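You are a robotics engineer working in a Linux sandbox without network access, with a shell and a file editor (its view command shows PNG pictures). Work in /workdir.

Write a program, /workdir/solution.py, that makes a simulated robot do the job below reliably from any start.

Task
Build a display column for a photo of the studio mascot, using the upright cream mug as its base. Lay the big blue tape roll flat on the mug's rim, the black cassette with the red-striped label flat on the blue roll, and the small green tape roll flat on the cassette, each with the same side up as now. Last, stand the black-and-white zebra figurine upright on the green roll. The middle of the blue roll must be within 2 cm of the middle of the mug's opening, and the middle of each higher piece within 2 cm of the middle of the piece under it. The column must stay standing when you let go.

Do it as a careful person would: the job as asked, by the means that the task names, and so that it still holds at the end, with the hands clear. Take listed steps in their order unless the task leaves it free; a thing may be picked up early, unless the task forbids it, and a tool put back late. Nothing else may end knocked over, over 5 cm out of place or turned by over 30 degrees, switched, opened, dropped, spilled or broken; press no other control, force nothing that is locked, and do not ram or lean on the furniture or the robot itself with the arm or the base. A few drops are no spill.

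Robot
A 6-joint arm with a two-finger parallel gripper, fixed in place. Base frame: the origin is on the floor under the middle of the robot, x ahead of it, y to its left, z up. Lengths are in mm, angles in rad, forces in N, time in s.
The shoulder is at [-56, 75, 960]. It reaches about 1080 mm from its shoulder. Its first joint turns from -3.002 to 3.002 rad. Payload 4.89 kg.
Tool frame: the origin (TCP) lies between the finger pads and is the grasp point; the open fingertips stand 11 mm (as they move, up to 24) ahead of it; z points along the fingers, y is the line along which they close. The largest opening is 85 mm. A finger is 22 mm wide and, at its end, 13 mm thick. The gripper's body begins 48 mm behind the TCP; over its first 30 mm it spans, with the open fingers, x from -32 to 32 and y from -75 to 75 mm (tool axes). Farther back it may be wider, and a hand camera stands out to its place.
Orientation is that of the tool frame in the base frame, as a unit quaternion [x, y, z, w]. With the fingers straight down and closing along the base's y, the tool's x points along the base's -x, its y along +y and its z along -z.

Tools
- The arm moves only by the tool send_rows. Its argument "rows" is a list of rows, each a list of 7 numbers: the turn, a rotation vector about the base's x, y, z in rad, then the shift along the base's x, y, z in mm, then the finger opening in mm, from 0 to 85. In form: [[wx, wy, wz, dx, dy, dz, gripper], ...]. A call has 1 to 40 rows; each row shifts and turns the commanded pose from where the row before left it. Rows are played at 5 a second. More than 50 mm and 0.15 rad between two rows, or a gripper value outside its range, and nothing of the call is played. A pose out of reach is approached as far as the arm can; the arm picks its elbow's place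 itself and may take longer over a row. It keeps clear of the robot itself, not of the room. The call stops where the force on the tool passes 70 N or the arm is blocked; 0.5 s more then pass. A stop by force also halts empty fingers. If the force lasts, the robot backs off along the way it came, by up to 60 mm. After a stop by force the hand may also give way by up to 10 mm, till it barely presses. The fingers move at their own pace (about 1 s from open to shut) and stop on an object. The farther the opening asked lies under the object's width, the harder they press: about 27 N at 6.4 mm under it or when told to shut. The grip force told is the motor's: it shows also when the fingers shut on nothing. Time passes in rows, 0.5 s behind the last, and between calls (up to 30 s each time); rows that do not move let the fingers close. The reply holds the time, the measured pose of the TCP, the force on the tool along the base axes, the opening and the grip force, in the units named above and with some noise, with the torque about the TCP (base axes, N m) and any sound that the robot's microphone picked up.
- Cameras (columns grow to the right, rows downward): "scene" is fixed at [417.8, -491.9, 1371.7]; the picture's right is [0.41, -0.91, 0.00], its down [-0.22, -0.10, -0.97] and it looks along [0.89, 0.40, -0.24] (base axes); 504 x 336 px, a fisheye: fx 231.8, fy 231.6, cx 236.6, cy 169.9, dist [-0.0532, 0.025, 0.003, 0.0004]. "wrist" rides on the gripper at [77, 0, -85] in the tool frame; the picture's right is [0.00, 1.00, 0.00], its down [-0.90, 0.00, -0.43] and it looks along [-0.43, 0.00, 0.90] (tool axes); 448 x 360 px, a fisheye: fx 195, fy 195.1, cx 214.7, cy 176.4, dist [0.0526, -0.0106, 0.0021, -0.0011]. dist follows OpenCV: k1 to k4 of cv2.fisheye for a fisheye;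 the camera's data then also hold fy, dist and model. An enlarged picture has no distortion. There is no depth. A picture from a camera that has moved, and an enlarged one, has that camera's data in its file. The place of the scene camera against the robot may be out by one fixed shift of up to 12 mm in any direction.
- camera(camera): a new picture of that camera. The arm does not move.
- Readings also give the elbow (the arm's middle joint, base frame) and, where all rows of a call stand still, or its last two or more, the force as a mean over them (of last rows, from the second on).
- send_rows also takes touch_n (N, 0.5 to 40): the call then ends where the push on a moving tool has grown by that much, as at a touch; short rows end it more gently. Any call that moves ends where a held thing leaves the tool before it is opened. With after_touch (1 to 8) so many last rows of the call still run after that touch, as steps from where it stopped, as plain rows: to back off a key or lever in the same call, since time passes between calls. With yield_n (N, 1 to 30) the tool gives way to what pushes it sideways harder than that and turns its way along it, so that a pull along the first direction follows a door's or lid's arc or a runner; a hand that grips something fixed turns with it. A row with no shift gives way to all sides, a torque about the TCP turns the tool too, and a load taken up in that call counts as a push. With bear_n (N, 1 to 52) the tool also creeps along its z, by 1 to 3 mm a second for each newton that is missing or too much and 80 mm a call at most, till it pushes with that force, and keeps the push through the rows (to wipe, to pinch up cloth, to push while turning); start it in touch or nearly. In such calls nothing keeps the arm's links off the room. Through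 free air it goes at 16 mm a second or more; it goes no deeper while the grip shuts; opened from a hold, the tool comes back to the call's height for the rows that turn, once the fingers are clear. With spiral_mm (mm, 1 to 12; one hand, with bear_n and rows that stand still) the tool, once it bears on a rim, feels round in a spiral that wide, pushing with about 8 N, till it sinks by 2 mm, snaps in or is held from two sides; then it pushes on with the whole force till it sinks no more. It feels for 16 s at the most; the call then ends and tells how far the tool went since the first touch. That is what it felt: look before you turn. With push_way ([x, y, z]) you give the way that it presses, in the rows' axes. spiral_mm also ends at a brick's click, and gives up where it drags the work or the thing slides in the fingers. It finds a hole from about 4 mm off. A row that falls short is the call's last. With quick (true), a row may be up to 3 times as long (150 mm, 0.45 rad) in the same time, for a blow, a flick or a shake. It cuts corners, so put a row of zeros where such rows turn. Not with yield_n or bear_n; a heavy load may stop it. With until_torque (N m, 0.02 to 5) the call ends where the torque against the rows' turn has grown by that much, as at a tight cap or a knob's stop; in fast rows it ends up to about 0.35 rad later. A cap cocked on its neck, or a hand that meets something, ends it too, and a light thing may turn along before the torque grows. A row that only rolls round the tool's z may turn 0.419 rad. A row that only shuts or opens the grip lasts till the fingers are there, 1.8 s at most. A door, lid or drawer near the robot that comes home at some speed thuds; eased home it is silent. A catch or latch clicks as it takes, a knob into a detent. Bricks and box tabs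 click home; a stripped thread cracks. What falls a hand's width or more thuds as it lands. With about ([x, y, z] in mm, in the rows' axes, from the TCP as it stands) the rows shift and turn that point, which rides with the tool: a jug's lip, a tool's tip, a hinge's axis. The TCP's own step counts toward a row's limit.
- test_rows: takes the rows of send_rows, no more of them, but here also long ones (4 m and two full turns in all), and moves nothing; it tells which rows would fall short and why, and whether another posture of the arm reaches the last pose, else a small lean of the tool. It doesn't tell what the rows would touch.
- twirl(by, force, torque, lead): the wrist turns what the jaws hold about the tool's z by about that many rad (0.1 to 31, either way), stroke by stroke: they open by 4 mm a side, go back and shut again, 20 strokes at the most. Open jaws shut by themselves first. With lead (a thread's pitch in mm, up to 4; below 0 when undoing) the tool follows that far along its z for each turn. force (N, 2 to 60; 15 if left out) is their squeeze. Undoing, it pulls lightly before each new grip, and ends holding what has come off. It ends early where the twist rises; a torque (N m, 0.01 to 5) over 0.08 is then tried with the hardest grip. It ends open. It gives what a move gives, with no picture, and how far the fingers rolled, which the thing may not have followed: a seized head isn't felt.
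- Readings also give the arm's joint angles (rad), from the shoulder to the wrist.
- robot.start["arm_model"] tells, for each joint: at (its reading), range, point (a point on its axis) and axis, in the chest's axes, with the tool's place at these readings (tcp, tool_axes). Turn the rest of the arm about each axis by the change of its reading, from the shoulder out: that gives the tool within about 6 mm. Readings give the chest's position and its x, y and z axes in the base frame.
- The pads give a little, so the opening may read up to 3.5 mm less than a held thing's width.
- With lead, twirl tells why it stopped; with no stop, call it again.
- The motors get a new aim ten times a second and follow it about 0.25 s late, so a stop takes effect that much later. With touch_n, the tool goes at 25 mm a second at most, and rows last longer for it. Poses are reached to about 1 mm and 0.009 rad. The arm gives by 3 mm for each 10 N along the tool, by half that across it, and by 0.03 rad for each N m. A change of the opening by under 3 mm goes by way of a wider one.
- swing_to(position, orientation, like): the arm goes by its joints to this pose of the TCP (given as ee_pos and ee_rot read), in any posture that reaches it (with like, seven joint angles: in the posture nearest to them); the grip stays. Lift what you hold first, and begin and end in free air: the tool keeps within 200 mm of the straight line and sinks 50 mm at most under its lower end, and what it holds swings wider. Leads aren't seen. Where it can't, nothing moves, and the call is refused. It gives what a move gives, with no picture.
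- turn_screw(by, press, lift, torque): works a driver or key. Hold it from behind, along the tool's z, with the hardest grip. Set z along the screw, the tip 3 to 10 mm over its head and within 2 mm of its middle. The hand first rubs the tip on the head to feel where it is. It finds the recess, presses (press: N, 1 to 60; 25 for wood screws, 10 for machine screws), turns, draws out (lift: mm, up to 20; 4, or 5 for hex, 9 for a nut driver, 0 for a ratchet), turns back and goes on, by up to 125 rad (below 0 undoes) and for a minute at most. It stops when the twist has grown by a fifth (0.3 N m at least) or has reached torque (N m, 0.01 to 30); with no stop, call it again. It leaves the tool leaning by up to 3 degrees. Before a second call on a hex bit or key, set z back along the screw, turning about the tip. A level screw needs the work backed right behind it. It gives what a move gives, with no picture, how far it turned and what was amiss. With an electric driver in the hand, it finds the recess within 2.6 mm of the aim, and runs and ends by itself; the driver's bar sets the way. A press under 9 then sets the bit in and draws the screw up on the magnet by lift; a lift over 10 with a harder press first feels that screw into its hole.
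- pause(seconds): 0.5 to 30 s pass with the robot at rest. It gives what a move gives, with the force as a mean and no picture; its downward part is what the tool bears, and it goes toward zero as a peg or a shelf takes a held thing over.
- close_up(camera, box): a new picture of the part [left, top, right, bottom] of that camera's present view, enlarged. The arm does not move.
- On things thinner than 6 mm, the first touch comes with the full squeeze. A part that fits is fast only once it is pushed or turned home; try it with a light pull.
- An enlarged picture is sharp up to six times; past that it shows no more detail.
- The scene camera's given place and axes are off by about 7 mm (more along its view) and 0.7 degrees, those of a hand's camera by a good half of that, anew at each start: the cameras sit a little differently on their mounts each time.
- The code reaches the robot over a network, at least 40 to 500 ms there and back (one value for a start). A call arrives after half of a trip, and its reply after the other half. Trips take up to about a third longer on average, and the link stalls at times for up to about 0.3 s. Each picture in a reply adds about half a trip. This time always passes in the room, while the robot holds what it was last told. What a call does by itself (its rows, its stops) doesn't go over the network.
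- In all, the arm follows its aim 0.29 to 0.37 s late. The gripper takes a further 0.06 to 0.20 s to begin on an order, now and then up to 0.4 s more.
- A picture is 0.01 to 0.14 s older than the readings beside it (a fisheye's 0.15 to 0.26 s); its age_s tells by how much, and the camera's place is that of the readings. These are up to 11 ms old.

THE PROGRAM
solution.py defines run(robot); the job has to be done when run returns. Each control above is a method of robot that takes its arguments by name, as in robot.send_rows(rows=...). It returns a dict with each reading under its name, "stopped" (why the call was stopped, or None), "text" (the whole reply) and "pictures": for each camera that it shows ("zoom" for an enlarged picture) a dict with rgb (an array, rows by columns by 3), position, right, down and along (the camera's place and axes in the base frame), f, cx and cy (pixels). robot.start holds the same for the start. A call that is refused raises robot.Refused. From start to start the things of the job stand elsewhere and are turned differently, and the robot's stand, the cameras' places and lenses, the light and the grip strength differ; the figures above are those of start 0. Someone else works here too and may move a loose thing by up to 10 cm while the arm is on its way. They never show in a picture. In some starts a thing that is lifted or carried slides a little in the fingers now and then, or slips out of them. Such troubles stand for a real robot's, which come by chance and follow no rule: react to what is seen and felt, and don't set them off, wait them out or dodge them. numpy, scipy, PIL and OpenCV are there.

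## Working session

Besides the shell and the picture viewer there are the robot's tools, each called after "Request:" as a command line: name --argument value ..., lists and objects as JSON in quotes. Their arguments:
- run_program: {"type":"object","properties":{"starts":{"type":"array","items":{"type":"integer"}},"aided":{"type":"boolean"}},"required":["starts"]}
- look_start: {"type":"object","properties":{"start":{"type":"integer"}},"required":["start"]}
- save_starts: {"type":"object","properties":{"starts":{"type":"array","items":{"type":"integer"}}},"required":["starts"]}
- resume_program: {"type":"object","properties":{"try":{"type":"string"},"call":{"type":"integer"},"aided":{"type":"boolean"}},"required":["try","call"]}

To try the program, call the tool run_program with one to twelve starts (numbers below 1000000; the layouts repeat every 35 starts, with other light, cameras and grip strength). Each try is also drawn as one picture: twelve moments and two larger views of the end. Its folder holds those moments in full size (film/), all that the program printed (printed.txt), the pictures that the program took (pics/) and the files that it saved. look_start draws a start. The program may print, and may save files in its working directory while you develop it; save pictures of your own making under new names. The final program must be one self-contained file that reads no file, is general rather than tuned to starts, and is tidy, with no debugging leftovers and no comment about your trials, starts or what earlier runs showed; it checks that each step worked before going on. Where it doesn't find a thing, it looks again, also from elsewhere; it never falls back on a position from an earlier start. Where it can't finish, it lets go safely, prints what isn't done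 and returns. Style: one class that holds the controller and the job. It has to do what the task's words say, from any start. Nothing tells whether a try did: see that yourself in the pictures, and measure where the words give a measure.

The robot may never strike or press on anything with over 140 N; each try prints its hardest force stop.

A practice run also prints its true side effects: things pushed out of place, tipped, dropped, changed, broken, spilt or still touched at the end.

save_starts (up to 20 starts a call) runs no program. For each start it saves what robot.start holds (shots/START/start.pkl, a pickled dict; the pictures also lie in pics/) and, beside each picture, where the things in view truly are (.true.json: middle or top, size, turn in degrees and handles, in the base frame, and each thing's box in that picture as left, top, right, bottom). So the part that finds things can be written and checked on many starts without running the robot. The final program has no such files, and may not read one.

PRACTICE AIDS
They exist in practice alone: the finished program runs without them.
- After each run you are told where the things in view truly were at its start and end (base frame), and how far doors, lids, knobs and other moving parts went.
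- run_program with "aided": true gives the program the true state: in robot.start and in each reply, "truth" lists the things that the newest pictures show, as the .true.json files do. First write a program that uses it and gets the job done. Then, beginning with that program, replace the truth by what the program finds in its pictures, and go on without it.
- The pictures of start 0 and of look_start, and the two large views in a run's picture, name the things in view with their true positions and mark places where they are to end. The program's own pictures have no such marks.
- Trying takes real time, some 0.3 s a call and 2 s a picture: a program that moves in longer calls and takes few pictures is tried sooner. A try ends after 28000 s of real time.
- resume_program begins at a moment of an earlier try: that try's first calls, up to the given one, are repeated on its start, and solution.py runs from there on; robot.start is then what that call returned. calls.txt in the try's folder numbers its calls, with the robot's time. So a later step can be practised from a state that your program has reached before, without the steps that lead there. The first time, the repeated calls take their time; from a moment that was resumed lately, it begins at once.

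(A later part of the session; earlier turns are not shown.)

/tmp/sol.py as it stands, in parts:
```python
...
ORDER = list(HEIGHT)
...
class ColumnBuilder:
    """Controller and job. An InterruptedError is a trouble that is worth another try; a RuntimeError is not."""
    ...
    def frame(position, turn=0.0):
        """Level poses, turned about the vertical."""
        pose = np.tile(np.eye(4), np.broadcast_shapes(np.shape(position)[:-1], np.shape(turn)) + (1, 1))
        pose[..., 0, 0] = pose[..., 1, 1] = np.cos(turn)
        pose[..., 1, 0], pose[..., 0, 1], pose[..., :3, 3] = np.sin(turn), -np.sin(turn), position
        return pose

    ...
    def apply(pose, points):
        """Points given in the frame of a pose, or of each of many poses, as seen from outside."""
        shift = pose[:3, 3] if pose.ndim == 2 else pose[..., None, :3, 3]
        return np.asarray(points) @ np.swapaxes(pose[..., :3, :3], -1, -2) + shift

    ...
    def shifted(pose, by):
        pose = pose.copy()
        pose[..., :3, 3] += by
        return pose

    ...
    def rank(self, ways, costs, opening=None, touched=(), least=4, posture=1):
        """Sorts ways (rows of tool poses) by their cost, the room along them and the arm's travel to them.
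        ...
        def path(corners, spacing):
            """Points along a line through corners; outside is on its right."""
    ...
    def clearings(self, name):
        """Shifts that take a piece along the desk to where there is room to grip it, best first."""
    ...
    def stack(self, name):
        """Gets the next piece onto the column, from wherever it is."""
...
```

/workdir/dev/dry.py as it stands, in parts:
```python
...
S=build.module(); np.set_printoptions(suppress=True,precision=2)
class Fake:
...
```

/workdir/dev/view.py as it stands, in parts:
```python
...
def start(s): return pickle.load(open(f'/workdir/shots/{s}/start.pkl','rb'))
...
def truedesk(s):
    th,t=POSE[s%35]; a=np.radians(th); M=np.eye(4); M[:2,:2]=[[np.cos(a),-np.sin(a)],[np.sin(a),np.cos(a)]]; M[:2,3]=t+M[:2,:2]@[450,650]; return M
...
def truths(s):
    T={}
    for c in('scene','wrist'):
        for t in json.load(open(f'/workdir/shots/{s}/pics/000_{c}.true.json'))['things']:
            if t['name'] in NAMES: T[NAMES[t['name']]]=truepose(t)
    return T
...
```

Request:
run_program --starts '[398,399,400,401,402,403,404,405,406,407,408,409]' --aided false

```text
start 398: the program ran to its end; ended at 305 s after 138 calls; force stops 0; side effects: none; picture: runs/059_start398/film.png
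truly, at the start (base frame, mm): masking tape middle [604.0, -216.0, 812.0], turned -1.0 degrees; mug middle [483.0, -504.0, 847.0], turned -86.0 degrees; cassette middle [457.0, -222.0, 804.0], turned -90.0 degrees; insulating tape middle [752.0, -133.0, 809.0], turned -177.0 degrees; zebra figurine middle [734.0, -1065.0, 1056.0], turned -112.0 degrees; ctrl key middle [490.0, -639.0, 807.0], slid to -0.0 (shut 0.0, open 2.0); piano e 2 key middle [442.0, -446.0, 730.0], turned to -0.0 degrees (shut 0.0, open 3.0); piano f 2 key middle [441.0, -469.0, 730.0], turned to -0.0 degrees (shut 0.0, open 3.0); piano d 2 key middle [443.0, -422.0, 731.0], turned to -0.0 degrees (shut 0.0, open 3.0); piano g 2 key middle [442.0, -492.0, 730.0], turned to -0.0 degrees (shut 0.0, open 3.0); piano c 2 key middle [442.0, -398.0, 730.0], turned to -0.0 degrees (shut 0.0, open 3.0); piano a 2 key middle [442.0, -517.0, 730.0], turned to -0.0 degrees (shut 0.0, open 3.0); piano b 2 key middle [441.0, -540.0, 730.0], turned to -0.0 degrees (shut 0.0, open 3.0); shift key middle [508.0, -649.0, 809.0], slid to -0.0 (shut 0.0, open 2.0); fn key middle [489.0, -663.0, 807.0], slid to -0.0 (shut 0.0, open 2.0); caps key middle [526.0, -645.0, 810.0], slid to -0.0 (shut 0.0, open 2.0)
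truly, at the end (base frame, mm): masking tape middle [482.0, -486.0, 907.0], turned -42.0 degrees; mug middle [483.0, -504.0, 847.0], turned -86.0 degrees; cassette middle [482.0, -486.0, 924.0], turned -130.0 degrees; insulating tape middle [482.0, -486.0, 938.0], turned 143.0 degrees; zebra figurine middle [734.0, -1065.0, 1056.0], turned -112.0 degrees; jack adapter middle [692.0, -67.0, 1000.0], turned -58.0 degrees; jack adapter middle [705.0, -87.0, 1000.0], turned -65.0 degrees; jack adapter middle [714.0, -100.0, 1000.0], turned -60.0 degrees; passive speaker middle [854.0, -121.0, 1411.0], turned -64.0 degrees
truly, parts that move: ctrl key slides from 0 (shut) to 2 (open) mm: -0 at the start, -0 to -0 on the way, -0 at the end; piano e 2 key turns from 0 (shut) to 3 (open) degrees: -0 at the start, -0 to -0 on the way, -0 at the end; piano f 2 key turns from 0 (shut) to 3 (open) degrees: -0 at the start, -0 to -0 on the way, -0 at the end; piano d 2 key turns from 0 (shut) to 3 (open) degrees: -0 at the start, -0 to -0 on the way, -0 at the end; piano g 2 key turns from 0 (shut) to 3 (open) degrees: -0 at the start, -0 to -0 on the way, -0 at the end; piano c 2 key turns from 0 (shut) to 3 (open) degrees: -0 at the start, -0 to -0 on the way, -0 at the end; piano a 2 key turns from 0 (shut) to 3 (open) degrees: -0 at the start, -0 to -0 on the way, -0 at the end; piano b 2 key turns from 0 (shut) to 3 (open) degrees: -0 at the start, -0 to -0 on the way, -0 at the end
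Stopped: the zebra is out of the arm's reach, 1266 mm from the shoulder.
Not done: zebra not on the column.

start 399: the program ran to its end; ended at 298 s after 153 calls; force stops 0; side effects: none; picture: runs/059_start399/film.png
truly, at the start (base frame, mm): masking tape middle [730.0, 16.0, 812.0], turned 145.0 degrees; mug middle [628.0, -115.0, 847.0], turned 122.0 degrees; cassette middle [824.0, 121.0, 804.0], turned -135.0 degrees; insulating tape middle [907.0, -4.0, 809.0], turned 102.0 degrees; zebra figurine middle [402.0, -706.0, 1056.0], turned -157.0 degrees
truly, at the end (base frame, mm): masking tape middle [638.0, -130.0, 907.0], turned 146.0 degrees; mug middle [628.0, -115.0, 847.0], turned 122.0 degrees; cassette middle [639.0, -131.0, 924.0], turned -120.0 degrees; insulating tape middle [638.0, -131.0, 938.0], turned 88.0 degrees; zebra figurine middle [640.0, -124.0, 991.0], turned -100.0 degrees
truly, parts that move: interface level dial turns from 0 (shut) to 270 (open) degrees: 130 at the start, 130 to 130 on the way, 130 at the end; piano c 2 key turns from 0 (shut) to 3 (open) degrees: -0 at the start, -0 to -0 on the way, -0 at the end; piano d 2 key turns from 0 (shut) to 3 (open) degrees: -0 at the start, -0 to -0 on the way, -0 at the end; piano e 2 key turns from 0 (shut) to 3 (open) degrees: -0 at the start, -0 to -0 on the way, -0 at the end; interface link button slides from 0 (shut) to 2 (open) mm: -0 at the start, -0 to -0 on the way, -0 at the end; interface cut button slides from 0 (shut) to 2 (open) mm: -0 at the start, -0 to -0 on the way, -0 at the end; interface 48v button slides from 0 (shut) to 2 (open) mm: -0 at the start, -0 to -0 on the way, -0 at the end; recorder record button slides from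 0 (shut) to 2 (open) mm: -0 at the start, -0 to -0 on the way, -0 at the end
The column stands.

start 400: the program ran to its end; ended at 377 s after 186 calls; force stops 0; side effects: none; picture: runs/059_start400/film.png
truly, at the start (base frame, mm): masking tape middle [469.0, 152.0, 812.0], turned 19.0 degrees; mug middle [511.0, -20.0, 847.0], turned 62.0 degrees; cassette middle [585.0, 264.0, 804.0], turned -90.0 degrees; insulating tape middle [707.0, 228.0, 809.0], turned -111.0 degrees; zebra figurine middle [733.0, -565.0, 1056.0], turned -112.0 degrees; jack adapter middle [692.0, 433.0, 1000.0], turned -58.0 degrees; jack adapter middle [705.0, 413.0, 1000.0], turned -65.0 degrees; jack adapter middle [714.0, 400.0, 1000.0], turned -60.0 degrees
truly, at the end (base frame, mm): masking tape middle [502.0, -36.0, 907.0], turned -25.0 degrees; mug middle [511.0, -20.0, 847.0], turned 62.0 degrees; cassette middle [503.0, -38.0, 924.0], turned -140.0 degrees; insulating tape middle [503.0, -38.0, 938.0], turned -157.0 degrees; zebra figurine middle [504.0, -31.0, 991.0], turned -100.0 degrees; wooden shim middle [745.0, -65.0, 973.0], turned -104.0 degrees
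truly, parts that move: interface level dial turns from 0 (shut) to 270 (open) degrees: 130 at the start, 130 to 130 on the way, 130 at the end; piano c 2 key turns from 0 (shut) to 3 (open) degrees: -0 at the start, -0 to -0 on the way, -0 at the end; piano d 2 key turns from 0 (shut) to 3 (open) degrees: -0 at the start, -0 to -0 on the way, -0 at the end; piano e 2 key turns from 0 (shut) to 3 (open) degrees: -0 at the start, -0 to -0 on the way, -0 at the end; interface link button slides from 0 (shut) to 2 (open) mm: -0 at the start, -0 to -0 on the way, -0 at the end; interface cut button slides from 0 (shut) to 2 (open) mm: -0 at the start, -0 to -0 on the way, -0 at the end; interface 48v button slides from 0 (shut) to 2 (open) mm: -0 at the start, -0 to -0 on the way, -0 at the end; recorder record button slides from 0 (shut) to 2 (open) mm: -0 at the start, -0 to -0 on the way, -0 at the end
Trying again: the cassette was not between the fingers.
The column stands.

start 401: the program ran to its end; ended at 402 s after 160 calls; force stops 0; side effects: none; picture: runs/059_start401/film.png
truly, at the start (base frame, mm): masking tape middle [670.0, -54.0, 812.0], turned 120.0 degrees; mug middle [580.0, -208.0, 847.0], turned 130.0 degrees; cassette middle [754.0, 48.0, 804.0], turned -135.0 degrees; insulating tape middle [829.0, -150.0, 809.0], turned -5.0 degrees; zebra figurine middle [367.0, -742.0, 1056.0], turned -157.0 degrees
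truly, at the end (base frame, mm): masking tape middle [591.0, -222.0, 907.0], turned 102.0 degrees; mug middle [580.0, -208.0, 847.0], turned 130.0 degrees; cassette middle [591.0, -222.0, 924.0], turned -130.0 degrees; insulating tape middle [592.0, -222.0, 938.0], turned -40.0 degrees; zebra figurine middle [595.0, -213.0, 991.0], turned -119.0 degrees
truly, parts that move: interface level dial turns from 0 (shut) to 270 (open) degrees: 130 at the start, 130 to 130 on the way, 130 at the end; piano c 2 key turns from 0 (shut) to 3 (open) degrees: -0 at the start, -0 to -0 on the way, -0 at the end; piano d 2 key turns from 0 (shut) to 3 (open) degrees: -0 at the start, -0 to -0 on the way, -0 at the end; piano e 2 key turns from 0 (shut) to 3 (open) degrees: -0 at the start, -0 to -0 on the way, -0 at the end; interface link button slides from 0 (shut) to 2 (open) mm: -0 at the start, -0 to -0 on the way, -0 at the end; interface cut button slides from 0 (shut) to 2 (open) mm: -0 at the start, -0 to -0 on the way, -0 at the end; interface 48v button slides from 0 (shut) to 2 (open) mm: -0 at the start, -0 to -0 on the way, -0 at the end; recorder record button slides from 0 (shut) to 2 (open) mm: -0 at the start, -0 to -0 on the way, -0 at the end
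Trying again: the cassette was not between the fingers.
The column stands.

start 402: the program ran to its end; ended at 417 s after 178 calls; force stops 0; side effects: none; picture: runs/059_start402/film.png
truly, at the start (base frame, mm): masking tape middle [288.0, -709.0, 812.0], turned 96.0 degrees; mug middle [68.0, -649.0, 847.0], turned 70.0 degrees; cassette middle [338.0, -581.0, 804.0], turned 180.0 degrees; insulating tape middle [253.0, -904.0, 809.0], turned -17.0 degrees; piano c 2 key middle [152.0, -592.0, 730.0], turned to -0.0 degrees (shut 0.0, open 3.0); piano d 2 key middle [128.0, -593.0, 731.0], turned to -0.0 degrees (shut 0.0, open 3.0); piano e 2 key middle [104.0, -592.0, 730.0], turned to -0.0 degrees (shut 0.0, open 3.0); piano f 2 key middle [81.0, -591.0, 730.0], turned to -0.0 degrees (shut 0.0, open 3.0); interface link button middle [71.0, -775.0, 836.0], slid to -0.0 (shut 0.0, open 2.0); piano g 2 key middle [58.0, -592.0, 730.0], turned to -0.0 degrees (shut 0.0, open 3.0); interface mute button middle [36.0, -775.0, 836.0], slid to -0.0 (shut 0.0, open 2.0); piano a 2 key middle [33.0, -592.0, 730.0], turned to -0.0 degrees (shut 0.0, open 3.0); interface cut button middle [71.0, -806.0, 842.0], slid to -0.0 (shut 0.0, open 2.0); piano b 2 key middle [10.0, -591.0, 730.0], turned to -0.0 degrees (shut 0.0, open 3.0); ctrl key middle [-89.0, -640.0, 807.0], slid to -0.0 (shut 0.0, open 2.0)
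truly, at the end (base frame, mm): masking tape middle [61.0, -667.0, 907.0], turned 52.0 degrees; mug middle [68.0, -649.0, 847.0], turned 70.0 degrees; cassette middle [61.0, -668.0, 924.0], turned 170.0 degrees; insulating tape middle [61.0, -668.0, 938.0], turned -45.0 degrees; zebra figurine middle [68.0, -669.0, 991.0], turned 158.0 degrees
truly, parts that move: piano c 2 key turns from 0 (shut) to 3 (open) degrees: -0 at the start, -0 to -0 on the way, -0 at the end; piano d 2 key turns from 0 (shut) to 3 (open) degrees: -0 at the start, -0 to -0 on the way, -0 at the end; piano e 2 key turns from 0 (shut) to 3 (open) degrees: -0 at the start, -0 to -0 on the way, -0 at the end; piano f 2 key turns from 0 (shut) to 3 (open) degrees: -0 at the start, -0 to -0 on the way, -0 at the end; interface link button slides from 0 (shut) to 2 (open) mm: -0 at the start, -0 to -0 on the way, -0 at the end; piano g 2 key turns from 0 (shut) to 3 (open) degrees: -0 at the start, -0 to -0 on the way, -0 at the end; interface mute button slides from 0 (shut) to 2 (open) mm: -0 at the start, -0 to -0 on the way, -0 at the end; piano a 2 key turns from 0 (shut) to 3 (open) degrees: -0 at the start, -0 to -0 on the way, -0 at the end
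The column stands.

start 403: the program ran to its end; ended at 339 s after 160 calls; force stops 0; side effects: none; picture: runs/059_start403/film.png
truly, at the start (base frame, mm): masking tape middle [778.0, -56.0, 812.0], turned -135.0 degrees; mug middle [669.0, -159.0, 847.0], turned 111.0 degrees; cassette middle [902.0, -1.0, 804.0], turned -135.0 degrees; insulating tape middle [889.0, -225.0, 809.0], turned -148.0 degrees; zebra figurine middle [437.0, -741.0, 1056.0], turned -157.0 degrees; controller phones knob middle [588.0, -472.0, 875.0], turned to 0.0 degrees (shut 0.0, open 270.0); controller volume knob middle [549.0, -507.0, 877.0], turned to 100.0 degrees (shut 0.0, open 270.0); space bar middle [482.0, -348.0, 807.0], slid to -0.0 (shut 0.0, open 2.0); alt key middle [532.0, -300.0, 807.0], slid to -0.0 (shut 0.0, open 2.0); wooden shim middle [799.0, -396.0, 973.0], turned -149.0 degrees; fn key middle [549.0, -284.0, 807.0], slid to -0.0 (shut 0.0, open 2.0); shift key middle [572.0, -288.0, 809.0], slid to -0.0 (shut 0.0, open 2.0); alt key middle [431.0, -396.0, 807.0], slid to -0.0 (shut 0.0, open 2.0); caps key middle [588.0, -298.0, 810.0], slid to -0.0 (shut 0.0, open 2.0); l key middle [461.0, -418.0, 810.0], slid to -0.0 (shut 0.0, open 2.0); ground lift switch middle [487.0, -661.0, 988.0], turned to -0.0 degrees (shut 0.0, open 24.0)
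truly, at the end (base frame, mm): masking tape middle [676.0, -176.0, 907.0], turned -148.0 degrees; mug middle [669.0, -159.0, 847.0], turned 111.0 degrees; cassette middle [677.0, -176.0, 924.0], turned -120.0 degrees; insulating tape middle [677.0, -176.0, 938.0], turned -170.0 degrees; zebra figurine middle [675.0, -170.0, 991.0], turned -98.0 degrees
truly, parts that move: controller phones knob turns from 0 (shut) to 270 (open) degrees: 0 at the start, 0 to 0 on the way, 0 at the end; controller volume knob turns from 0 (shut) to 270 (open) degrees: 100 at the start, 100 to 100 on the way, 100 at the end; space bar slides from 0 (shut) to 2 (open) mm: -0 at the start, -0 to -0 on the way, -0 at the end; alt key slides from 0 (shut) to 2 (open) mm: -0 at the start, -0 to -0 on the way, -0 at the end; fn key slides from 0 (shut) to 2 (open) mm: -0 at the start, -0 to -0 on the way, -0 at the end; shift key slides from 0 (shut) to 2 (open) mm: -0 at the start, -0 to -0 on the way, -0 at the end; caps key slides from 0 (shut) to 2 (open) mm: -0 at the start, -0 to -0 on the way, -0 at the end; l key slides from 0 (shut) to 2 (open) mm: -0 at the start, -0 to -0 on the way, -0 at the end
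The column stands.

start 404: the program ran to its end; ended at 455 s after 226 calls; force stops 0; side effects: none; picture: runs/059_start404/film.png
truly, at the start (base frame, mm): masking tape middle [689.0, -6.0, 812.0], turned -16.0 degrees; mug middle [624.0, -183.0, 847.0], turned 121.0 degrees; cassette middle [613.0, 144.0, 804.0], turned -90.0 degrees; insulating tape middle [931.0, 1.0, 809.0], turned 174.0 degrees; zebra figurine middle [883.0, -715.0, 1056.0], turned -112.0 degrees
truly, at the end (base frame, mm): masking tape middle [633.0, -198.0, 907.0], turned -55.0 degrees; mug middle [624.0, -183.0, 847.0], turned 121.0 degrees; cassette middle [632.0, -197.0, 924.0], turned -170.0 degrees; insulating tape middle [632.0, -197.0, 938.0], turned 129.0 degrees; zebra figurine middle [631.0, -189.0, 991.0], turned -73.0 degrees
truly, parts that move: interface level dial turns from 0 (shut) to 270 (open) degrees: 130 at the start, 130 to 130 on the way, 130 at the end; piano c 2 key turns from 0 (shut) to 3 (open) degrees: -0 at the start, -0 to -0 on the way, -0 at the end; piano d 2 key turns from 0 (shut) to 3 (open) degrees: -0 at the start, -0 to -0 on the way, -0 at the end; piano e 2 key turns from 0 (shut) to 3 (open) degrees: -0 at the start, -0 to -0 on the way, -0 at the end; interface link button slides from 0 (shut) to 2 (open) mm: -0 at the start, -0 to -0 on the way, -0 at the end; interface cut button slides from 0 (shut) to 2 (open) mm: -0 at the start, -0 to -0 on the way, -0 at the end; recorder record button slides from 0 (shut) to 2 (open) mm: -0 at the start, -0 to -0 on the way, -0 at the end; interface 48v button slides from 0 (shut) to 2 (open) mm: -0 at the start, -0 to -0 on the way, -0 at the end
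Trying again: the cassette slipped out of the fingers.
Trying again: the cassette slipped out of the fingers.
The column stands.

start 405: the program ran to its end; ended at 330 s after 159 calls; force stops 0; side effects: none; picture: runs/059_start405/film.png
truly, at the start (base frame, mm): masking tape middle [723.0, 1.0, 812.0], turned -155.0 degrees; mug middle [628.0, -136.0, 847.0], turned 45.0 degrees; cassette middle [897.0, 1.0, 804.0], turned -135.0 degrees; insulating tape middle [870.0, 138.0, 809.0], turned 89.0 degrees; zebra figurine middle [402.0, -706.0, 1056.0], turned -157.0 degrees
truly, at the end (base frame, mm): masking tape middle [616.0, -149.0, 907.0], turned -177.0 degrees; mug middle [628.0, -136.0, 847.0], turned 45.0 degrees; cassette middle [617.0, -149.0, 924.0], turned -160.0 degrees; insulating tape middle [617.0, -148.0, 938.0], turned 50.0 degrees; zebra figurine middle [619.0, -141.0, 991.0], turned -110.0 degrees
truly, parts that move: interface level dial turns from 0 (shut) to 270 (open) degrees: 130 at the start, 130 to 130 on the way, 130 at the end; piano c 2 key turns from 0 (shut) to 3 (open) degrees: -0 at the start, -0 to -0 on the way, -0 at the end; piano d 2 key turns from 0 (shut) to 3 (open) degrees: -0 at the start, -0 to -0 on the way, -0 at the end; piano e 2 key turns from 0 (shut) to 3 (open) degrees: -0 at the start, -0 to -0 on the way, -0 at the end; interface link button slides from 0 (shut) to 2 (open) mm: -0 at the start, -0 to -0 on the way, -0 at the end; interface cut button slides from 0 (shut) to 2 (open) mm: -0 at the start, -0 to -0 on the way, -0 at the end; interface 48v button slides from 0 (shut) to 2 (open) mm: -0 at the start, -0 to -0 on the way, -0 at the end; interface mute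 button slides from 0 (shut) to 2 (open) mm: -0 at the start, -0 to -0 on the way, -0 at the end
The column stands.

start 406: the program ran to its end; ended at 385 s after 179 calls; force stops 0; side effects: none; picture: runs/059_start406/film.png
truly, at the start (base frame, mm): masking tape middle [495.0, -155.0, 812.0], turned 80.0 degrees; mug middle [511.0, -299.0, 847.0], turned 179.0 degrees; cassette middle [588.0, -7.0, 804.0], turned -90.0 degrees; insulating tape middle [793.0, -122.0, 809.0], turned -42.0 degrees; jack adapter middle [705.0, 113.0, 1000.0], turned -65.0 degrees; jack adapter middle [714.0, 100.0, 1000.0], turned -60.0 degrees; pocket tuner middle [761.0, 26.0, 1013.0], turned -59.0 degrees; recorder record button middle [622.0, 92.0, 875.0], slid to -0.0 (shut 0.0, open 2.0); recorder play button middle [618.0, 110.0, 875.0], slid to -0.0 (shut 0.0, open 2.0); recorder check button middle [614.0, 128.0, 875.0], slid to -0.0 (shut 0.0, open 2.0); recorder new button middle [610.0, 146.0, 875.0], slid to -0.0 (shut 0.0, open 2.0); recorder power button middle [606.0, 164.0, 875.0], slid to -0.0 (shut 0.0, open 2.0); portable recorder middle [638.0, 133.0, 848.0], turned -78.0 degrees; wooden wedge middle [801.0, -81.0, 1006.0], turned -130.0 degrees; concrete block middle [843.0, 69.0, 1018.0], turned -62.0 degrees; active speaker middle [888.0, 70.0, 1184.0], turned -68.0 degrees
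truly, at the end (base frame, mm): masking tape middle [529.0, -299.0, 907.0], turned 31.0 degrees; mug middle [511.0, -299.0, 847.0], turned 179.0 degrees; cassette middle [529.0, -299.0, 924.0], turned -150.0 degrees; insulating tape middle [528.0, -299.0, 938.0], turned -87.0 degrees; zebra figurine middle [541.0, -295.0, 991.0], turned -157.0 degrees; jack adapter middle [692.0, 133.0, 1000.0], turned -58.0 degrees; jack adapter middle [705.0, 113.0, 1000.0], turned -65.0 degrees; jack adapter middle [714.0, 100.0, 1000.0], turned -60.0 degrees; passive speaker middle [854.0, 79.0, 1411.0], turned -64.0 degrees; pocket tuner middle [761.0, 26.0, 1013.0], turned -59.0 degrees
truly, parts that move: recorder record button slides from 0 (shut) to 2 (open) mm: -0 at the start, -0 to -0 on the way, -0 at the end; recorder play button slides from 0 (shut) to 2 (open) mm: -0 at the start, -0 to -0 on the way, -0 at the end; recorder check button slides from 0 (shut) to 2 (open) mm: -0 at the start, -0 to -0 on the way, -0 at the end; recorder new button slides from 0 (shut) to 2 (open) mm: -0 at the start, -0 to -0 on the way, -0 at the end; recorder power button slides from 0 (shut) to 2 (open) mm: -0 at the start, -0 to -0 on the way, -0 at the end; interface link button slides from 0 (shut) to 2 (open) mm: -0 at the start, -0 to -0 on the way, -0 at the end; interface cut button slides from 0 (shut) to 2 (open) mm: -0 at the start, -0 to -0 on the way, -0 at the end; interface 48v button slides from 0 (shut) to 2 (open) mm: -0 at the start, -0 to -0 on the way, -0 at the end
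The column stands.

start 407: the program ran to its end; ended at 300 s after 138 calls; force stops 0; side effects: none; picture: runs/059_start407/film.png
truly, at the start (base frame, mm): masking tape middle [287.0, -496.0, 812.0], turned 44.0 degrees; mug middle [101.0, -752.0, 847.0], turned -175.0 degrees; cassette middle [287.0, -703.0, 804.0], turned -135.0 degrees; insulating tape middle [423.0, -806.0, 809.0], turned -17.0 degrees; zebra figurine middle [-164.0, -1343.0, 1056.0], turned -157.0 degrees; recorder check button middle [454.0, -556.0, 875.0], slid to -0.0 (shut 0.0, open 2.0); recorder play button middle [444.0, -571.0, 875.0], slid to -0.0 (shut 0.0, open 2.0); recorder new button middle [464.0, -540.0, 875.0], slid to -0.0 (shut 0.0, open 2.0); recorder record button middle [434.0, -587.0, 875.0], slid to -0.0 (shut 0.0, open 2.0); recorder power button middle [474.0, -525.0, 875.0], slid to -0.0 (shut 0.0, open 2.0); jack adapter middle [513.0, -607.0, 1000.0], turned -103.0 degrees; jack adapter middle [508.0, -631.0, 1000.0], turned -110.0 degrees; jack adapter middle [505.0, -646.0, 1000.0], turned -105.0 degrees; portable recorder middle [474.0, -569.0, 848.0], turned -123.0 degrees; pocket tuner middle [486.0, -732.0, 1013.0], turned -104.0 degrees; piano c 2 key middle [102.0, -665.0, 730.0], turned to -0.0 degrees (shut 0.0, open 3.0)
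truly, at the end (base frame, mm): masking tape middle [119.0, -751.0, 907.0], turned 22.0 degrees; mug middle [101.0, -752.0, 847.0], turned -175.0 degrees; cassette middle [119.0, -753.0, 924.0], turned 170.0 degrees; insulating tape middle [120.0, -753.0, 938.0], turned -46.0 degrees; zebra figurine middle [-164.0, -1343.0, 1056.0], turned -157.0 degrees
truly, parts that move: recorder check button slides from 0 (shut) to 2 (open) mm: -0 at the start, -0 to -0 on the way, -0 at the end; recorder play button slides from 0 (shut) to 2 (open) mm: -0 at the start, -0 to -0 on the way, -0 at the end; recorder new button slides from 0 (shut) to 2 (open) mm: -0 at the start, -0 to -0 on the way, -0 at the end; recorder record button slides from 0 (shut) to 2 (open) mm: -0 at the start, -0 to -0 on the way, -0 at the end; recorder power button slides from 0 (shut) to 2 (open) mm: -0 at the start, -0 to -0 on the way, -0 at the end; piano c 2 key turns from 0 (shut) to 3 (open) degrees: -0 at the start, -0 to -0 on the way, -0 at the end; piano d 2 key turns from 0 (shut) to 3 (open) degrees: -0 at the start, -0 to -0 on the way, -0 at the end; interface level dial turns from 0 (shut) to 270 (open) degrees: 130 at the start, 130 to 130 on the way, 130 at the end
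Stopped: the zebra is out of the arm's reach, 1366 mm from the shoulder.
Not done: zebra not on the column.

start 408: the program ran to its end; ended at 399 s after 183 calls; force stops 0; side effects: none; picture: runs/059_start408/film.png
truly, at the start (base frame, mm): masking tape middle [544.0, 201.0, 812.0], turned 111.0 degrees; mug middle [689.0, 277.0, 847.0], turned 97.0 degrees; cassette middle [520.0, 458.0, 804.0], turned -90.0 degrees; insulating tape middle [811.0, 435.0, 809.0], turned 22.0 degrees; zebra figurine middle [783.0, -415.0, 1056.0], turned -112.0 degrees; piano c 2 key middle [492.0, 252.0, 730.0], turned to -0.0 degrees (shut 0.0, open 3.0); piano d 2 key middle [493.0, 228.0, 731.0], turned to -0.0 degrees (shut 0.0, open 3.0); piano e 2 key middle [492.0, 203.0, 730.0], turned to -0.0 degrees (shut 0.0, open 3.0); piano f 2 key middle [491.0, 181.0, 730.0], turned to -0.0 degrees (shut 0.0, open 3.0)
truly, at the end (base frame, mm): masking tape middle [691.0, 257.0, 907.0], turned 102.0 degrees; mug middle [689.0, 277.0, 847.0], turned 97.0 degrees; cassette middle [691.0, 258.0, 924.0], turned -180.0 degrees; insulating tape middle [692.0, 259.0, 938.0], turned -39.0 degrees; zebra figurine middle [693.0, 269.0, 991.0], turned -80.0 degrees
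truly, parts that move: piano c 2 key turns from 0 (shut) to 3 (open) degrees: -0 at the start, -0 to -0 on the way, -0 at the end; piano d 2 key turns from 0 (shut) to 3 (open) degrees: -0 at the start, -0 to -0 on the way, -0 at the end; piano e 2 key turns from 0 (shut) to 3 (open) degrees: -0 at the start, -0 to -0 on the way, -0 at the end; piano f 2 key turns from 0 (shut) to 3 (open) degrees: -0 at the start, -0 to -0 on the way, -0 at the end; interface level dial turns from 0 (shut) to 270 (open) degrees: 130 at the start, 130 to 130 on the way, 130 at the end; interface link button slides from 0 (shut) to 2 (open) mm: -0 at the start, -0 to -0 on the way, -0 at the end; interface cut button slides from 0 (shut) to 2 (open) mm: -0 at the start, -0 to -0 on the way, -0 at the end; recorder record button slides from 0 (shut) to 2 (open) mm: -0 at the start, -0 to -0 on the way, -0 at the end
The column stands.

start 409: the program ran to its end; ended at 307 s after 148 calls; force stops 0; side effects: none; picture: runs/059_start409/film.png
truly, at the start (base frame, mm): masking tape middle [781.0, -17.0, 812.0], turned -129.0 degrees; mug middle [703.0, -125.0, 847.0], turned 153.0 degrees; cassette middle [936.0, 112.0, 804.0], turned -135.0 degrees; insulating tape middle [898.0, -126.0, 809.0], turned -93.0 degrees; zebra figurine middle [473.0, -706.0, 1056.0], turned -157.0 degrees; direct box middle [486.0, -684.0, 992.0], turned -140.0 degrees; pad 0 key middle [354.0, -468.0, 807.0], slid to -0.0 (shut 0.0, open 2.0); controller cue knob middle [509.0, -549.0, 876.0], turned to 160.0 degrees (shut 0.0, open 270.0)
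truly, at the end (base frame, mm): masking tape middle [720.0, -133.0, 907.0], turned -144.0 degrees; mug middle [703.0, -125.0, 847.0], turned 153.0 degrees; cassette middle [721.0, -133.0, 924.0], turned -110.0 degrees; insulating tape middle [721.0, -133.0, 938.0], turned -113.0 degrees; zebra figurine middle [720.0, -126.0, 991.0], turned -99.0 degrees
truly, parts that move: pad 0 key slides from 0 (shut) to 2 (open) mm: -0 at the start, -0 to -0 on the way, -0 at the end; controller cue knob turns from 0 (shut) to 270 (open) degrees: 160 at the start, 160 to 160 on the way, 160 at the end; interface level dial turns from 0 (shut) to 270 (open) degrees: 130 at the start, 130 to 130 on the way, 130 at the end; recorder record button slides from 0 (shut) to 2 (open) mm: -0 at the start, -0 to -0 on the way, -0 at the end; recorder play button slides from 0 (shut) to 2 (open) mm: -0 at the start, -0 to -0 on the way, -0 at the end; interface link button slides from 0 (shut) to 2 (open) mm: -0 at the start, -0 to -0 on the way, -0 at the end; interface cut button slides from 0 (shut) to 2 (open) mm: -0 at the start, -0 to -0 on the way, -0 at the end; interface 48v button slides from 0 (shut) to 2 (open) mm: -0 at the start, -0 to -0 on the way, -0 at the end
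The column stands.
```

```bash
sleep 500; cat /tmp/mc_green.txt | sed -E 's/\[[^]]*\]>\[[^]]*\] top[0-9]+ col(\[[^]]*\])?//g; s/scan[0-9]+ \| //g; s/blue t[0-9]+ \|  \| cass t[0-9]+ \|  \| //; s/zebr[^|]*\|//' | cut -c1-170
```

```text
100 green roll [ 392. -322.] > [ 373. -284.] 21 | pull | gree t0 |  |  The column stands. | sim256 cpu149
101 green roll [ 361. -215.] > [ 419. -196.] 23 | pull | Trying again: there is no room to get at the green roll. | pull | Trying again: there is no room to get at the gr
102 green roll [ 223. -354.] > [ 199. -283.] 24 | gree t0 |  |  The column stands. | sim206 cpu40
103 green roll [ 360. -230.] > [ 316. -261.] 25 | pull | gree t11 |  |  The column stands. | sim239 cpu27
104 green roll [ 230. -375.] > [ 306. -345.] 26 | pull | gree t0 |  |  The column stands. | sim232 cpu34
105 green roll [ 395. -382.] > [ 374. -334.] 27 | pull | gree t0 |  |  The column stands. | sim265 cpu36
106 green roll [ 219. -185.] > [ 241. -223.] 28 | gree t17 |  |  The column stands. | sim208 cpu33
107 green roll [ 364. -405.] > [ 267. -382.] 30 | gree t40 |  |  The column stands. | sim208 cpu30
108 green roll [ 251. -214.] > [ 320. -177.] 31 | pull | gree t0 |  |  The column stands. | sim226 cpu60
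109 green roll [ 289. -270.] > [ 218. -326.] 32 | gree t11 |  |  The column stands. | sim206 cpu202
110 green roll [ 304. -196.] > [ 341. -136.] 33 | pull | gree t0 |  |  The column stands. | sim255 cpu204
111 green roll [ 324. -380.] > [ 372. -365.] 34 | pull | gree t0 |  |  The column stands. | sim270 cpu115
112 green roll [ 370. -285.] > [ 432. -219.] 0 | pull | Trying again: there is no room to get at the green roll. | pull | Trying again: there is no room to get at the gre
113 green roll [ 245. -322.] > [ 259. -275.] 3 | gree t23 |  |  The column stands. | sim209 cpu48
114 green roll [ 319. -175.] > [ 364. -194.] 4 | pull | gree t0 |  |  The column stands. | sim264 cpu61
115 green roll [ 262. -248.] > [ 325. -290.] 5 | pull | Trying again: there is no room to get at the green roll. | pull | Trying again: there is no room to get at the gre
116 green roll [ 213. -381.] > [ 248. -290.] 7 | gree t23 |  |  The column stands. | sim205 cpu52
117 green roll [ 332. -283.] > [ 381. -291.] 9 | pull | gree t0 |  |  The column stands. | sim266 cpu65
118 green roll [ 276. -282.] > [ 327. -200.] 10 | pull | gree t0 |  |  The column stands. | sim229 cpu63
```

```bash
cd /workdir/dev && pkill -f mc.py; cat moved.py | head -30; cat > /tmp/deep.py <<'E'
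import sys; sys.path.insert(0,'/workdir/dev')
from dry import *
def setup(s,g):
    R=Fake(start(s)); b=S.ColumnBuilder(R); R.b=b; R.w=0; D=truedesk(s); T=truths(s)
    b.desk=D; b.places={n:T[n] for n in ('mug',)}
    b.places['blue roll']=b.shifted(T['mug'],95*S.UP); b.places['cassette']=b.shifted(T['mug'],120*S.UP); b.column=S.ORDER[:3]
    print(s,g,'mug',(np.linalg.inv(D)@T['mug'])[:2,3].round(),'base',b.apply(np.linalg.inv(D),b.base).round())
    b.places['green roll']=D@b.frame([*g,800]); return b,D
if __name__=='__main__':
  for s,g in ((13,(387,-87)),(23,(419,-196)),(0,(432,-219)),(5,(325,-290))):
    b,D=setup(s,g)
    c=b.clearings('green roll'); print(len(c),(c[:32:4]@D[:3,:3])[:,:2].round().tolist())
    hooks,costs=b.hooks('green roll')
    back = -hooks[:, :3, 2]
    back[back[:, 2] < 0.9] *= [1.2, 1.2, 0.15]
    entries = np.stack([b.shifted(hooks, far * back + 8 * S.UP) for far in (60, 30, 3)] + [hooks], 1)
    print([(least,post,len(b.rank(entries,costs,0,('green roll','desk'),least,post)[0])) for least in (10,4,1,-5) for post in (1,-1)])
E
python3 /tmp/deep.py
```

```text
import sys; sys.path.insert(0,'/workdir/dev')
from view import *
np.set_printoptions(suppress=True,precision=0)
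for tag in sys.argv[1:]:
  for d in sorted(glob.glob(f'/workdir/runs/{tag}*')):
    try: st,recs=pickle.load(open(d+'/log.pkl','rb'))
    except: continue
    s=int(d.split('start')[1]); D=np.linalg.inv(truedesk(s)); first={}; touched=set()
    for k,r in enumerate(recs):
        if r['held']: touched.add(r['held'][0])
        if r['grip']==0 and not r['held'] and len(r['column'])==3: touched.add('green roll')
        for n,t in r['truth'].items():
            P=truepose(t)
            if n in first and n not in touched and np.linalg.norm((P-first[n])[:3,3])>6:
                print(d.split('/')[-1],k,n,'col',len(r['column']),(D@first[n])[:3,3],'->',(D@P)[:3,3],'tilt',t['tilt'],'dyaw',np.degrees(np.arctan2(*(np.linalg.inv(first[n])@P)[1::-1,0])).round())
            first[n]=P
13 (387, -87) mug [  81. -485.] base [-341.    0.  960.]
103 [[-197.0, -153.0], [-177.0, -133.0], [-197.0, -193.0], [-277.0, -193.0], [-197.0, -213.0], [-237.0, -213.0], [-157.0, -213.0], [-217.0, -233.0]]
[(10, 1, 0), (10, -1, 0), (4, 1, 0), (4, -1, 0), (1, 1, 1), (1, -1, 0), (-5, 1, 8), (-5, -1, 0)]
23 (419, -196) mug [ 241. -392.] base [-390. -650.  960.]
110 [[-229.0, -24.0], [-269.0, -44.0], [-289.0, -64.0], [-309.0, -4.0], [-309.0, -44.0], [-329.0, -4.0], [-329.0, -44.0], [-349.0, 16.0]]
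[(10, 1, 0), (10, -1, 0), (4, 1, 0), (4, -1, 0), (1, 1, 0), (1, -1, 0), (-5, 1, 0), (-5, -1, 16)]
0 (432, -219) mug [ 113. -523.] base [-390. -650.  960.]
159 [[-242.0, -1.0], [-262.0, -21.0], [-282.0, -41.0], [-302.0, -41.0], [-222.0, -41.0], [-322.0, 39.0], [-302.0, 39.0], [-342.0, 39.0]]
[(10, 1, 0), (10, -1, 0), (4, 1, 0), (4, -1, 0), (1, 1, 0), (1, -1, 0), (-5, 1, 0), (-5, -1, 12)]
5 (325, -290) mug [ 256. -359.] base [-408. -808.  960.]
83 [[-175.0, 70.0], [-195.0, 90.0], [-175.0, 90.0], [-215.0, 110.0], [-175.0, 50.0], [-255.0, 50.0], [-135.0, 70.0], [-235.0, 150.0]]
[(10, 1, 0), (10, -1, 0), (4, 1, 0), (4, -1, 0), (1, 1, 0), (1, -1, 0), (-5, 1, 4), (-5, -1, 0)]
```

```bash
cd /workdir/dev && python3 moved.py 0 2>&1 | cut -c1-150 | awk '{print}' | head -60; ls ../runs/*/log.pkl | wc -l; sed -n 280,290p ../solution.py
```

```text
Traceback (most recent call last):
  File "/workdir/dev/moved.py", line 10, in <module>
    if r['held']: touched.add(r['held'][0])
       ~^^^^^^^^
TypeError: list indices must be integers or slices, not str
145
            box((38, 75), (-8, 8), (-128, -105)), camera]

    def obstacles(self, without=()):
        """Upright prisms with rounded corners: pose, half sizes, corner radius."""
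        found = [(self.desk @ self.frame([x, y, (foot + top) / 2], np.radians(turn)),
                  np.array([length, width, top - foot]) / 2, 0.0)
                 for name, (x, y, length, width, turn, foot, top) in FURNITURE.items() if name not in without]
        for name, pose in self.places.items():
            if name not in without:
                found += self.prisms(SOLIDS[name], pose)
        return found
```

```bash
cd /workdir/dev && python3 moved.py 01 02 03 04 05 2>&1 | cut -c1-150 | head -60; grep -l "Trying again" ../runs/05[789]*/printed.txt | wc -l;  cat ../runs/05[1789]*/printed.txt ../runs/044*/printed.txt | grep -a "Trying" | sort | uniq -c
```

```text
014_start28 4 zebra col 1 [  328. -1077.  1013.] -> [  328. -1077.  1027.] tilt 1 dyaw 0.0
014_start28 5 zebra col 1 [  328. -1077.  1027.] -> [  328. -1077.  1017.] tilt 1 dyaw 0.0
014_start28 11 zebra col 1 [  325. -1078.  1013.] -> [  325. -1078.  1027.] tilt 1 dyaw 0.0
014_start28 12 zebra col 1 [  325. -1078.  1027.] -> [  326. -1079.  1018.] tilt 0 dyaw 0.0
014_start28 18 zebra col 1 [  326. -1080.  1013.] -> [  326. -1080.  1029.] tilt 0 dyaw 0.0
014_start28 19 zebra col 1 [  326. -1080.  1029.] -> [  326. -1080.  1019.] tilt 0 dyaw 0.0
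014_start28 20 zebra col 1 [  326. -1080.  1019.] -> [  325. -1080.  1013.] tilt 0 dyaw 1.0
014_start28 25 zebra col 1 [  325. -1080.  1013.] -> [  324. -1081.  1029.] tilt 0 dyaw 0.0
014_start28 26 zebra col 1 [  324. -1081.  1029.] -> [  325. -1081.  1017.] tilt 0 dyaw 0.0
014_start28 32 zebra col 1 [  326. -1082.  1013.] -> [  326. -1080.  1029.] tilt 0 dyaw 0.0
014_start28 33 zebra col 1 [  326. -1080.  1029.] -> [  325. -1081.  1018.] tilt 0 dyaw 0.0
015_start0 24 cassette col 2 [  94. -133.  800.] -> [  50. -198.  800.] tilt 0 dyaw 1.0
021_start12 8 blue roll col 1 [ 199. -296.  800.] -> [ 207. -216.  800.] tilt 0 dyaw -1.0
024_start17 8 blue roll col 1 [ 158. -261.  800.] -> [ 144. -352.  800.] tilt 0 dyaw -1.0
024_start22 23 cassette col 2 [ 199. -294.  800.] -> [ 269. -265.  800.] tilt 0 dyaw 4.0
024_start7 25 green roll col 2 [ 213. -381.  800.] -> [ 218. -373.  800.] tilt 0 dyaw 1.0
028_start7 15 cassette col 2 [ 155. -414.  800.] -> [ 114. -233.  800.] tilt 180 dyaw 0.0
029_start15 8 blue roll col 1 [  68. -348.  800.] -> [  87. -426.  800.] tilt 0 dyaw -1.0
029_start15 31 mug col 1 [ 101. -537.  800.] -> [ 111. -606.  789.] tilt 31 dyaw -5.0
029_start15 32 mug col 1 [ 111. -606.  789.] -> [  47. -501.  769.] tilt 89 dyaw -24.0
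030_start15 14 blue roll col 1 [  68. -348.  800.] -> [  82. -419.  800.] tilt 0 dyaw 3.0
030_start31 12 mug col 1 [ 101. -537.  800.] -> [  50. -510.  800.] tilt 0 dyaw 3.0
031_start44 19 mug col 1 [  73. -502.  800.] -> [  63. -537.  800.] tilt 0 dyaw -30.0
032_start39 8 blue roll col 1 [ 119. -342.  800.] -> [ 111. -405.  800.] tilt 0 dyaw -1.0
032_start46 95 green roll col 3 [ 261. -226.  800.] -> [ 220. -286.  800.] tilt 0 dyaw -0.0
033_start47 8 blue roll col 1 [ 199. -296.  800.] -> [ 184. -228.  800.] tilt 0 dyaw 2.0
033_start49 12 mug col 1 [  93. -492.  800.] -> [ 117. -545.  800.] tilt 0 dyaw -1.0
033_start55 37 green roll col 3 [  67. -137.  800.] -> [ 116. -212.  800.] tilt 0 dyaw 1.0
033_start58 8 blue roll col 1 [  94. -449.  800.] -> [ 130. -356.  800.] tilt 0 dyaw -2.0
035_start56 14 blue roll col 1 [  94. -355.  800.] -> [ 191. -360.  800.] tilt 0 dyaw 0.0
037_start47 12 mug col 1 [ 113. -477.  800.] -> [  92. -395.  800.] tilt 0 dyaw -6.0
038_start68 8 blue roll col 1 [  90. -340.  800.] -> [  76. -289.  800.] tilt 0 dyaw -0.0
040_start69 14 blue roll col 1 [  79. -361.  800.] -> [ 132. -383.  800.] tilt 0 dyaw 1.0
040_start70 8 blue roll col 1 [  62. -326.  800.] -> [  82. -373.  800.] tilt 0 dyaw -2.0
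040_start79 8 blue roll col 1 [  90. -340.  800.] -> [ 175. -381.  800.] tilt 0 dyaw -1.0
040_start84 13 mug col 1 [  93. -492.  800.] -> [  98. -436.  800.] tilt 0 dyaw -0.0
041_start73 30 cassette col 2 [ 113. -176.  800.] -> [  52. -137.  800.] tilt 0 dyaw 4.0
042_start86 8 blue roll col 1 [  61. -364.  800.] -> [ 146. -360.  800.] tilt 0 dyaw 4.0
042_start87 8 blue roll col 1 [ 158. -261.  800.] -> [ 108. -336.  800.] tilt 0 dyaw -1.0
042_start88 8 blue roll col 1 [  90. -340.  800.] -> [ 173. -372.  800.] tilt 0 dyaw 2.0
042_start94 8 blue roll col 1 [  64. -360.  800.] -> [ 123. -360.  800.] tilt 0 dyaw 4.0
043_start101 17 blue roll col 1 [  83. -414.  800.] -> [ 136. -420.  800.] tilt 0 dyaw -2.0
043_start104 36 cassette col 2 [ 105. -132.  800.] -> [ 39. -65. 800.] tilt 0 dyaw -2.0
043_start108 8 blue roll col 1 [  89. -309.  800.] -> [ 101. -371.  800.] tilt 0 dyaw 1.0
043_start110 8 blue roll col 1 [  89. -340.  800.] -> [ 116. -278.  800.] tilt 0 dyaw 1.0
043_start112 11 mug col 1 [  67. -465.  800.] -> [ 120. -503.  800.] tilt 0 dyaw -1.0
043_start115 8 blue roll col 1 [  90. -359.  800.] -> [ 165. -386.  800.] tilt 0 dyaw -1.0
10
      1 Trying again: the arm was stopped on its way: stopped in row 1: the held thing left the tool; the commanded pose is now the measured one.
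     11 Trying again: the blue roll could not be measured from close by.
      1 Trying again: the blue roll slipped out of the fingers.
      1 Trying again: the blue roll was not between the fingers.
     14 Trying again: the cassette slipped out of the fingers.
      4 Trying again: the cassette was not between the fingers.
      1 Trying again: the column has lost a piece.
      3 Trying again: the green roll slipped out of the fingers.
      2 Trying again: the green roll was not where it had been seen.
      1 Trying again: the zebra is 9 mm off its seat.
      1 Trying again: the zebra was not between the fingers.
     12 Trying again: there is no room to get at the green roll.
```

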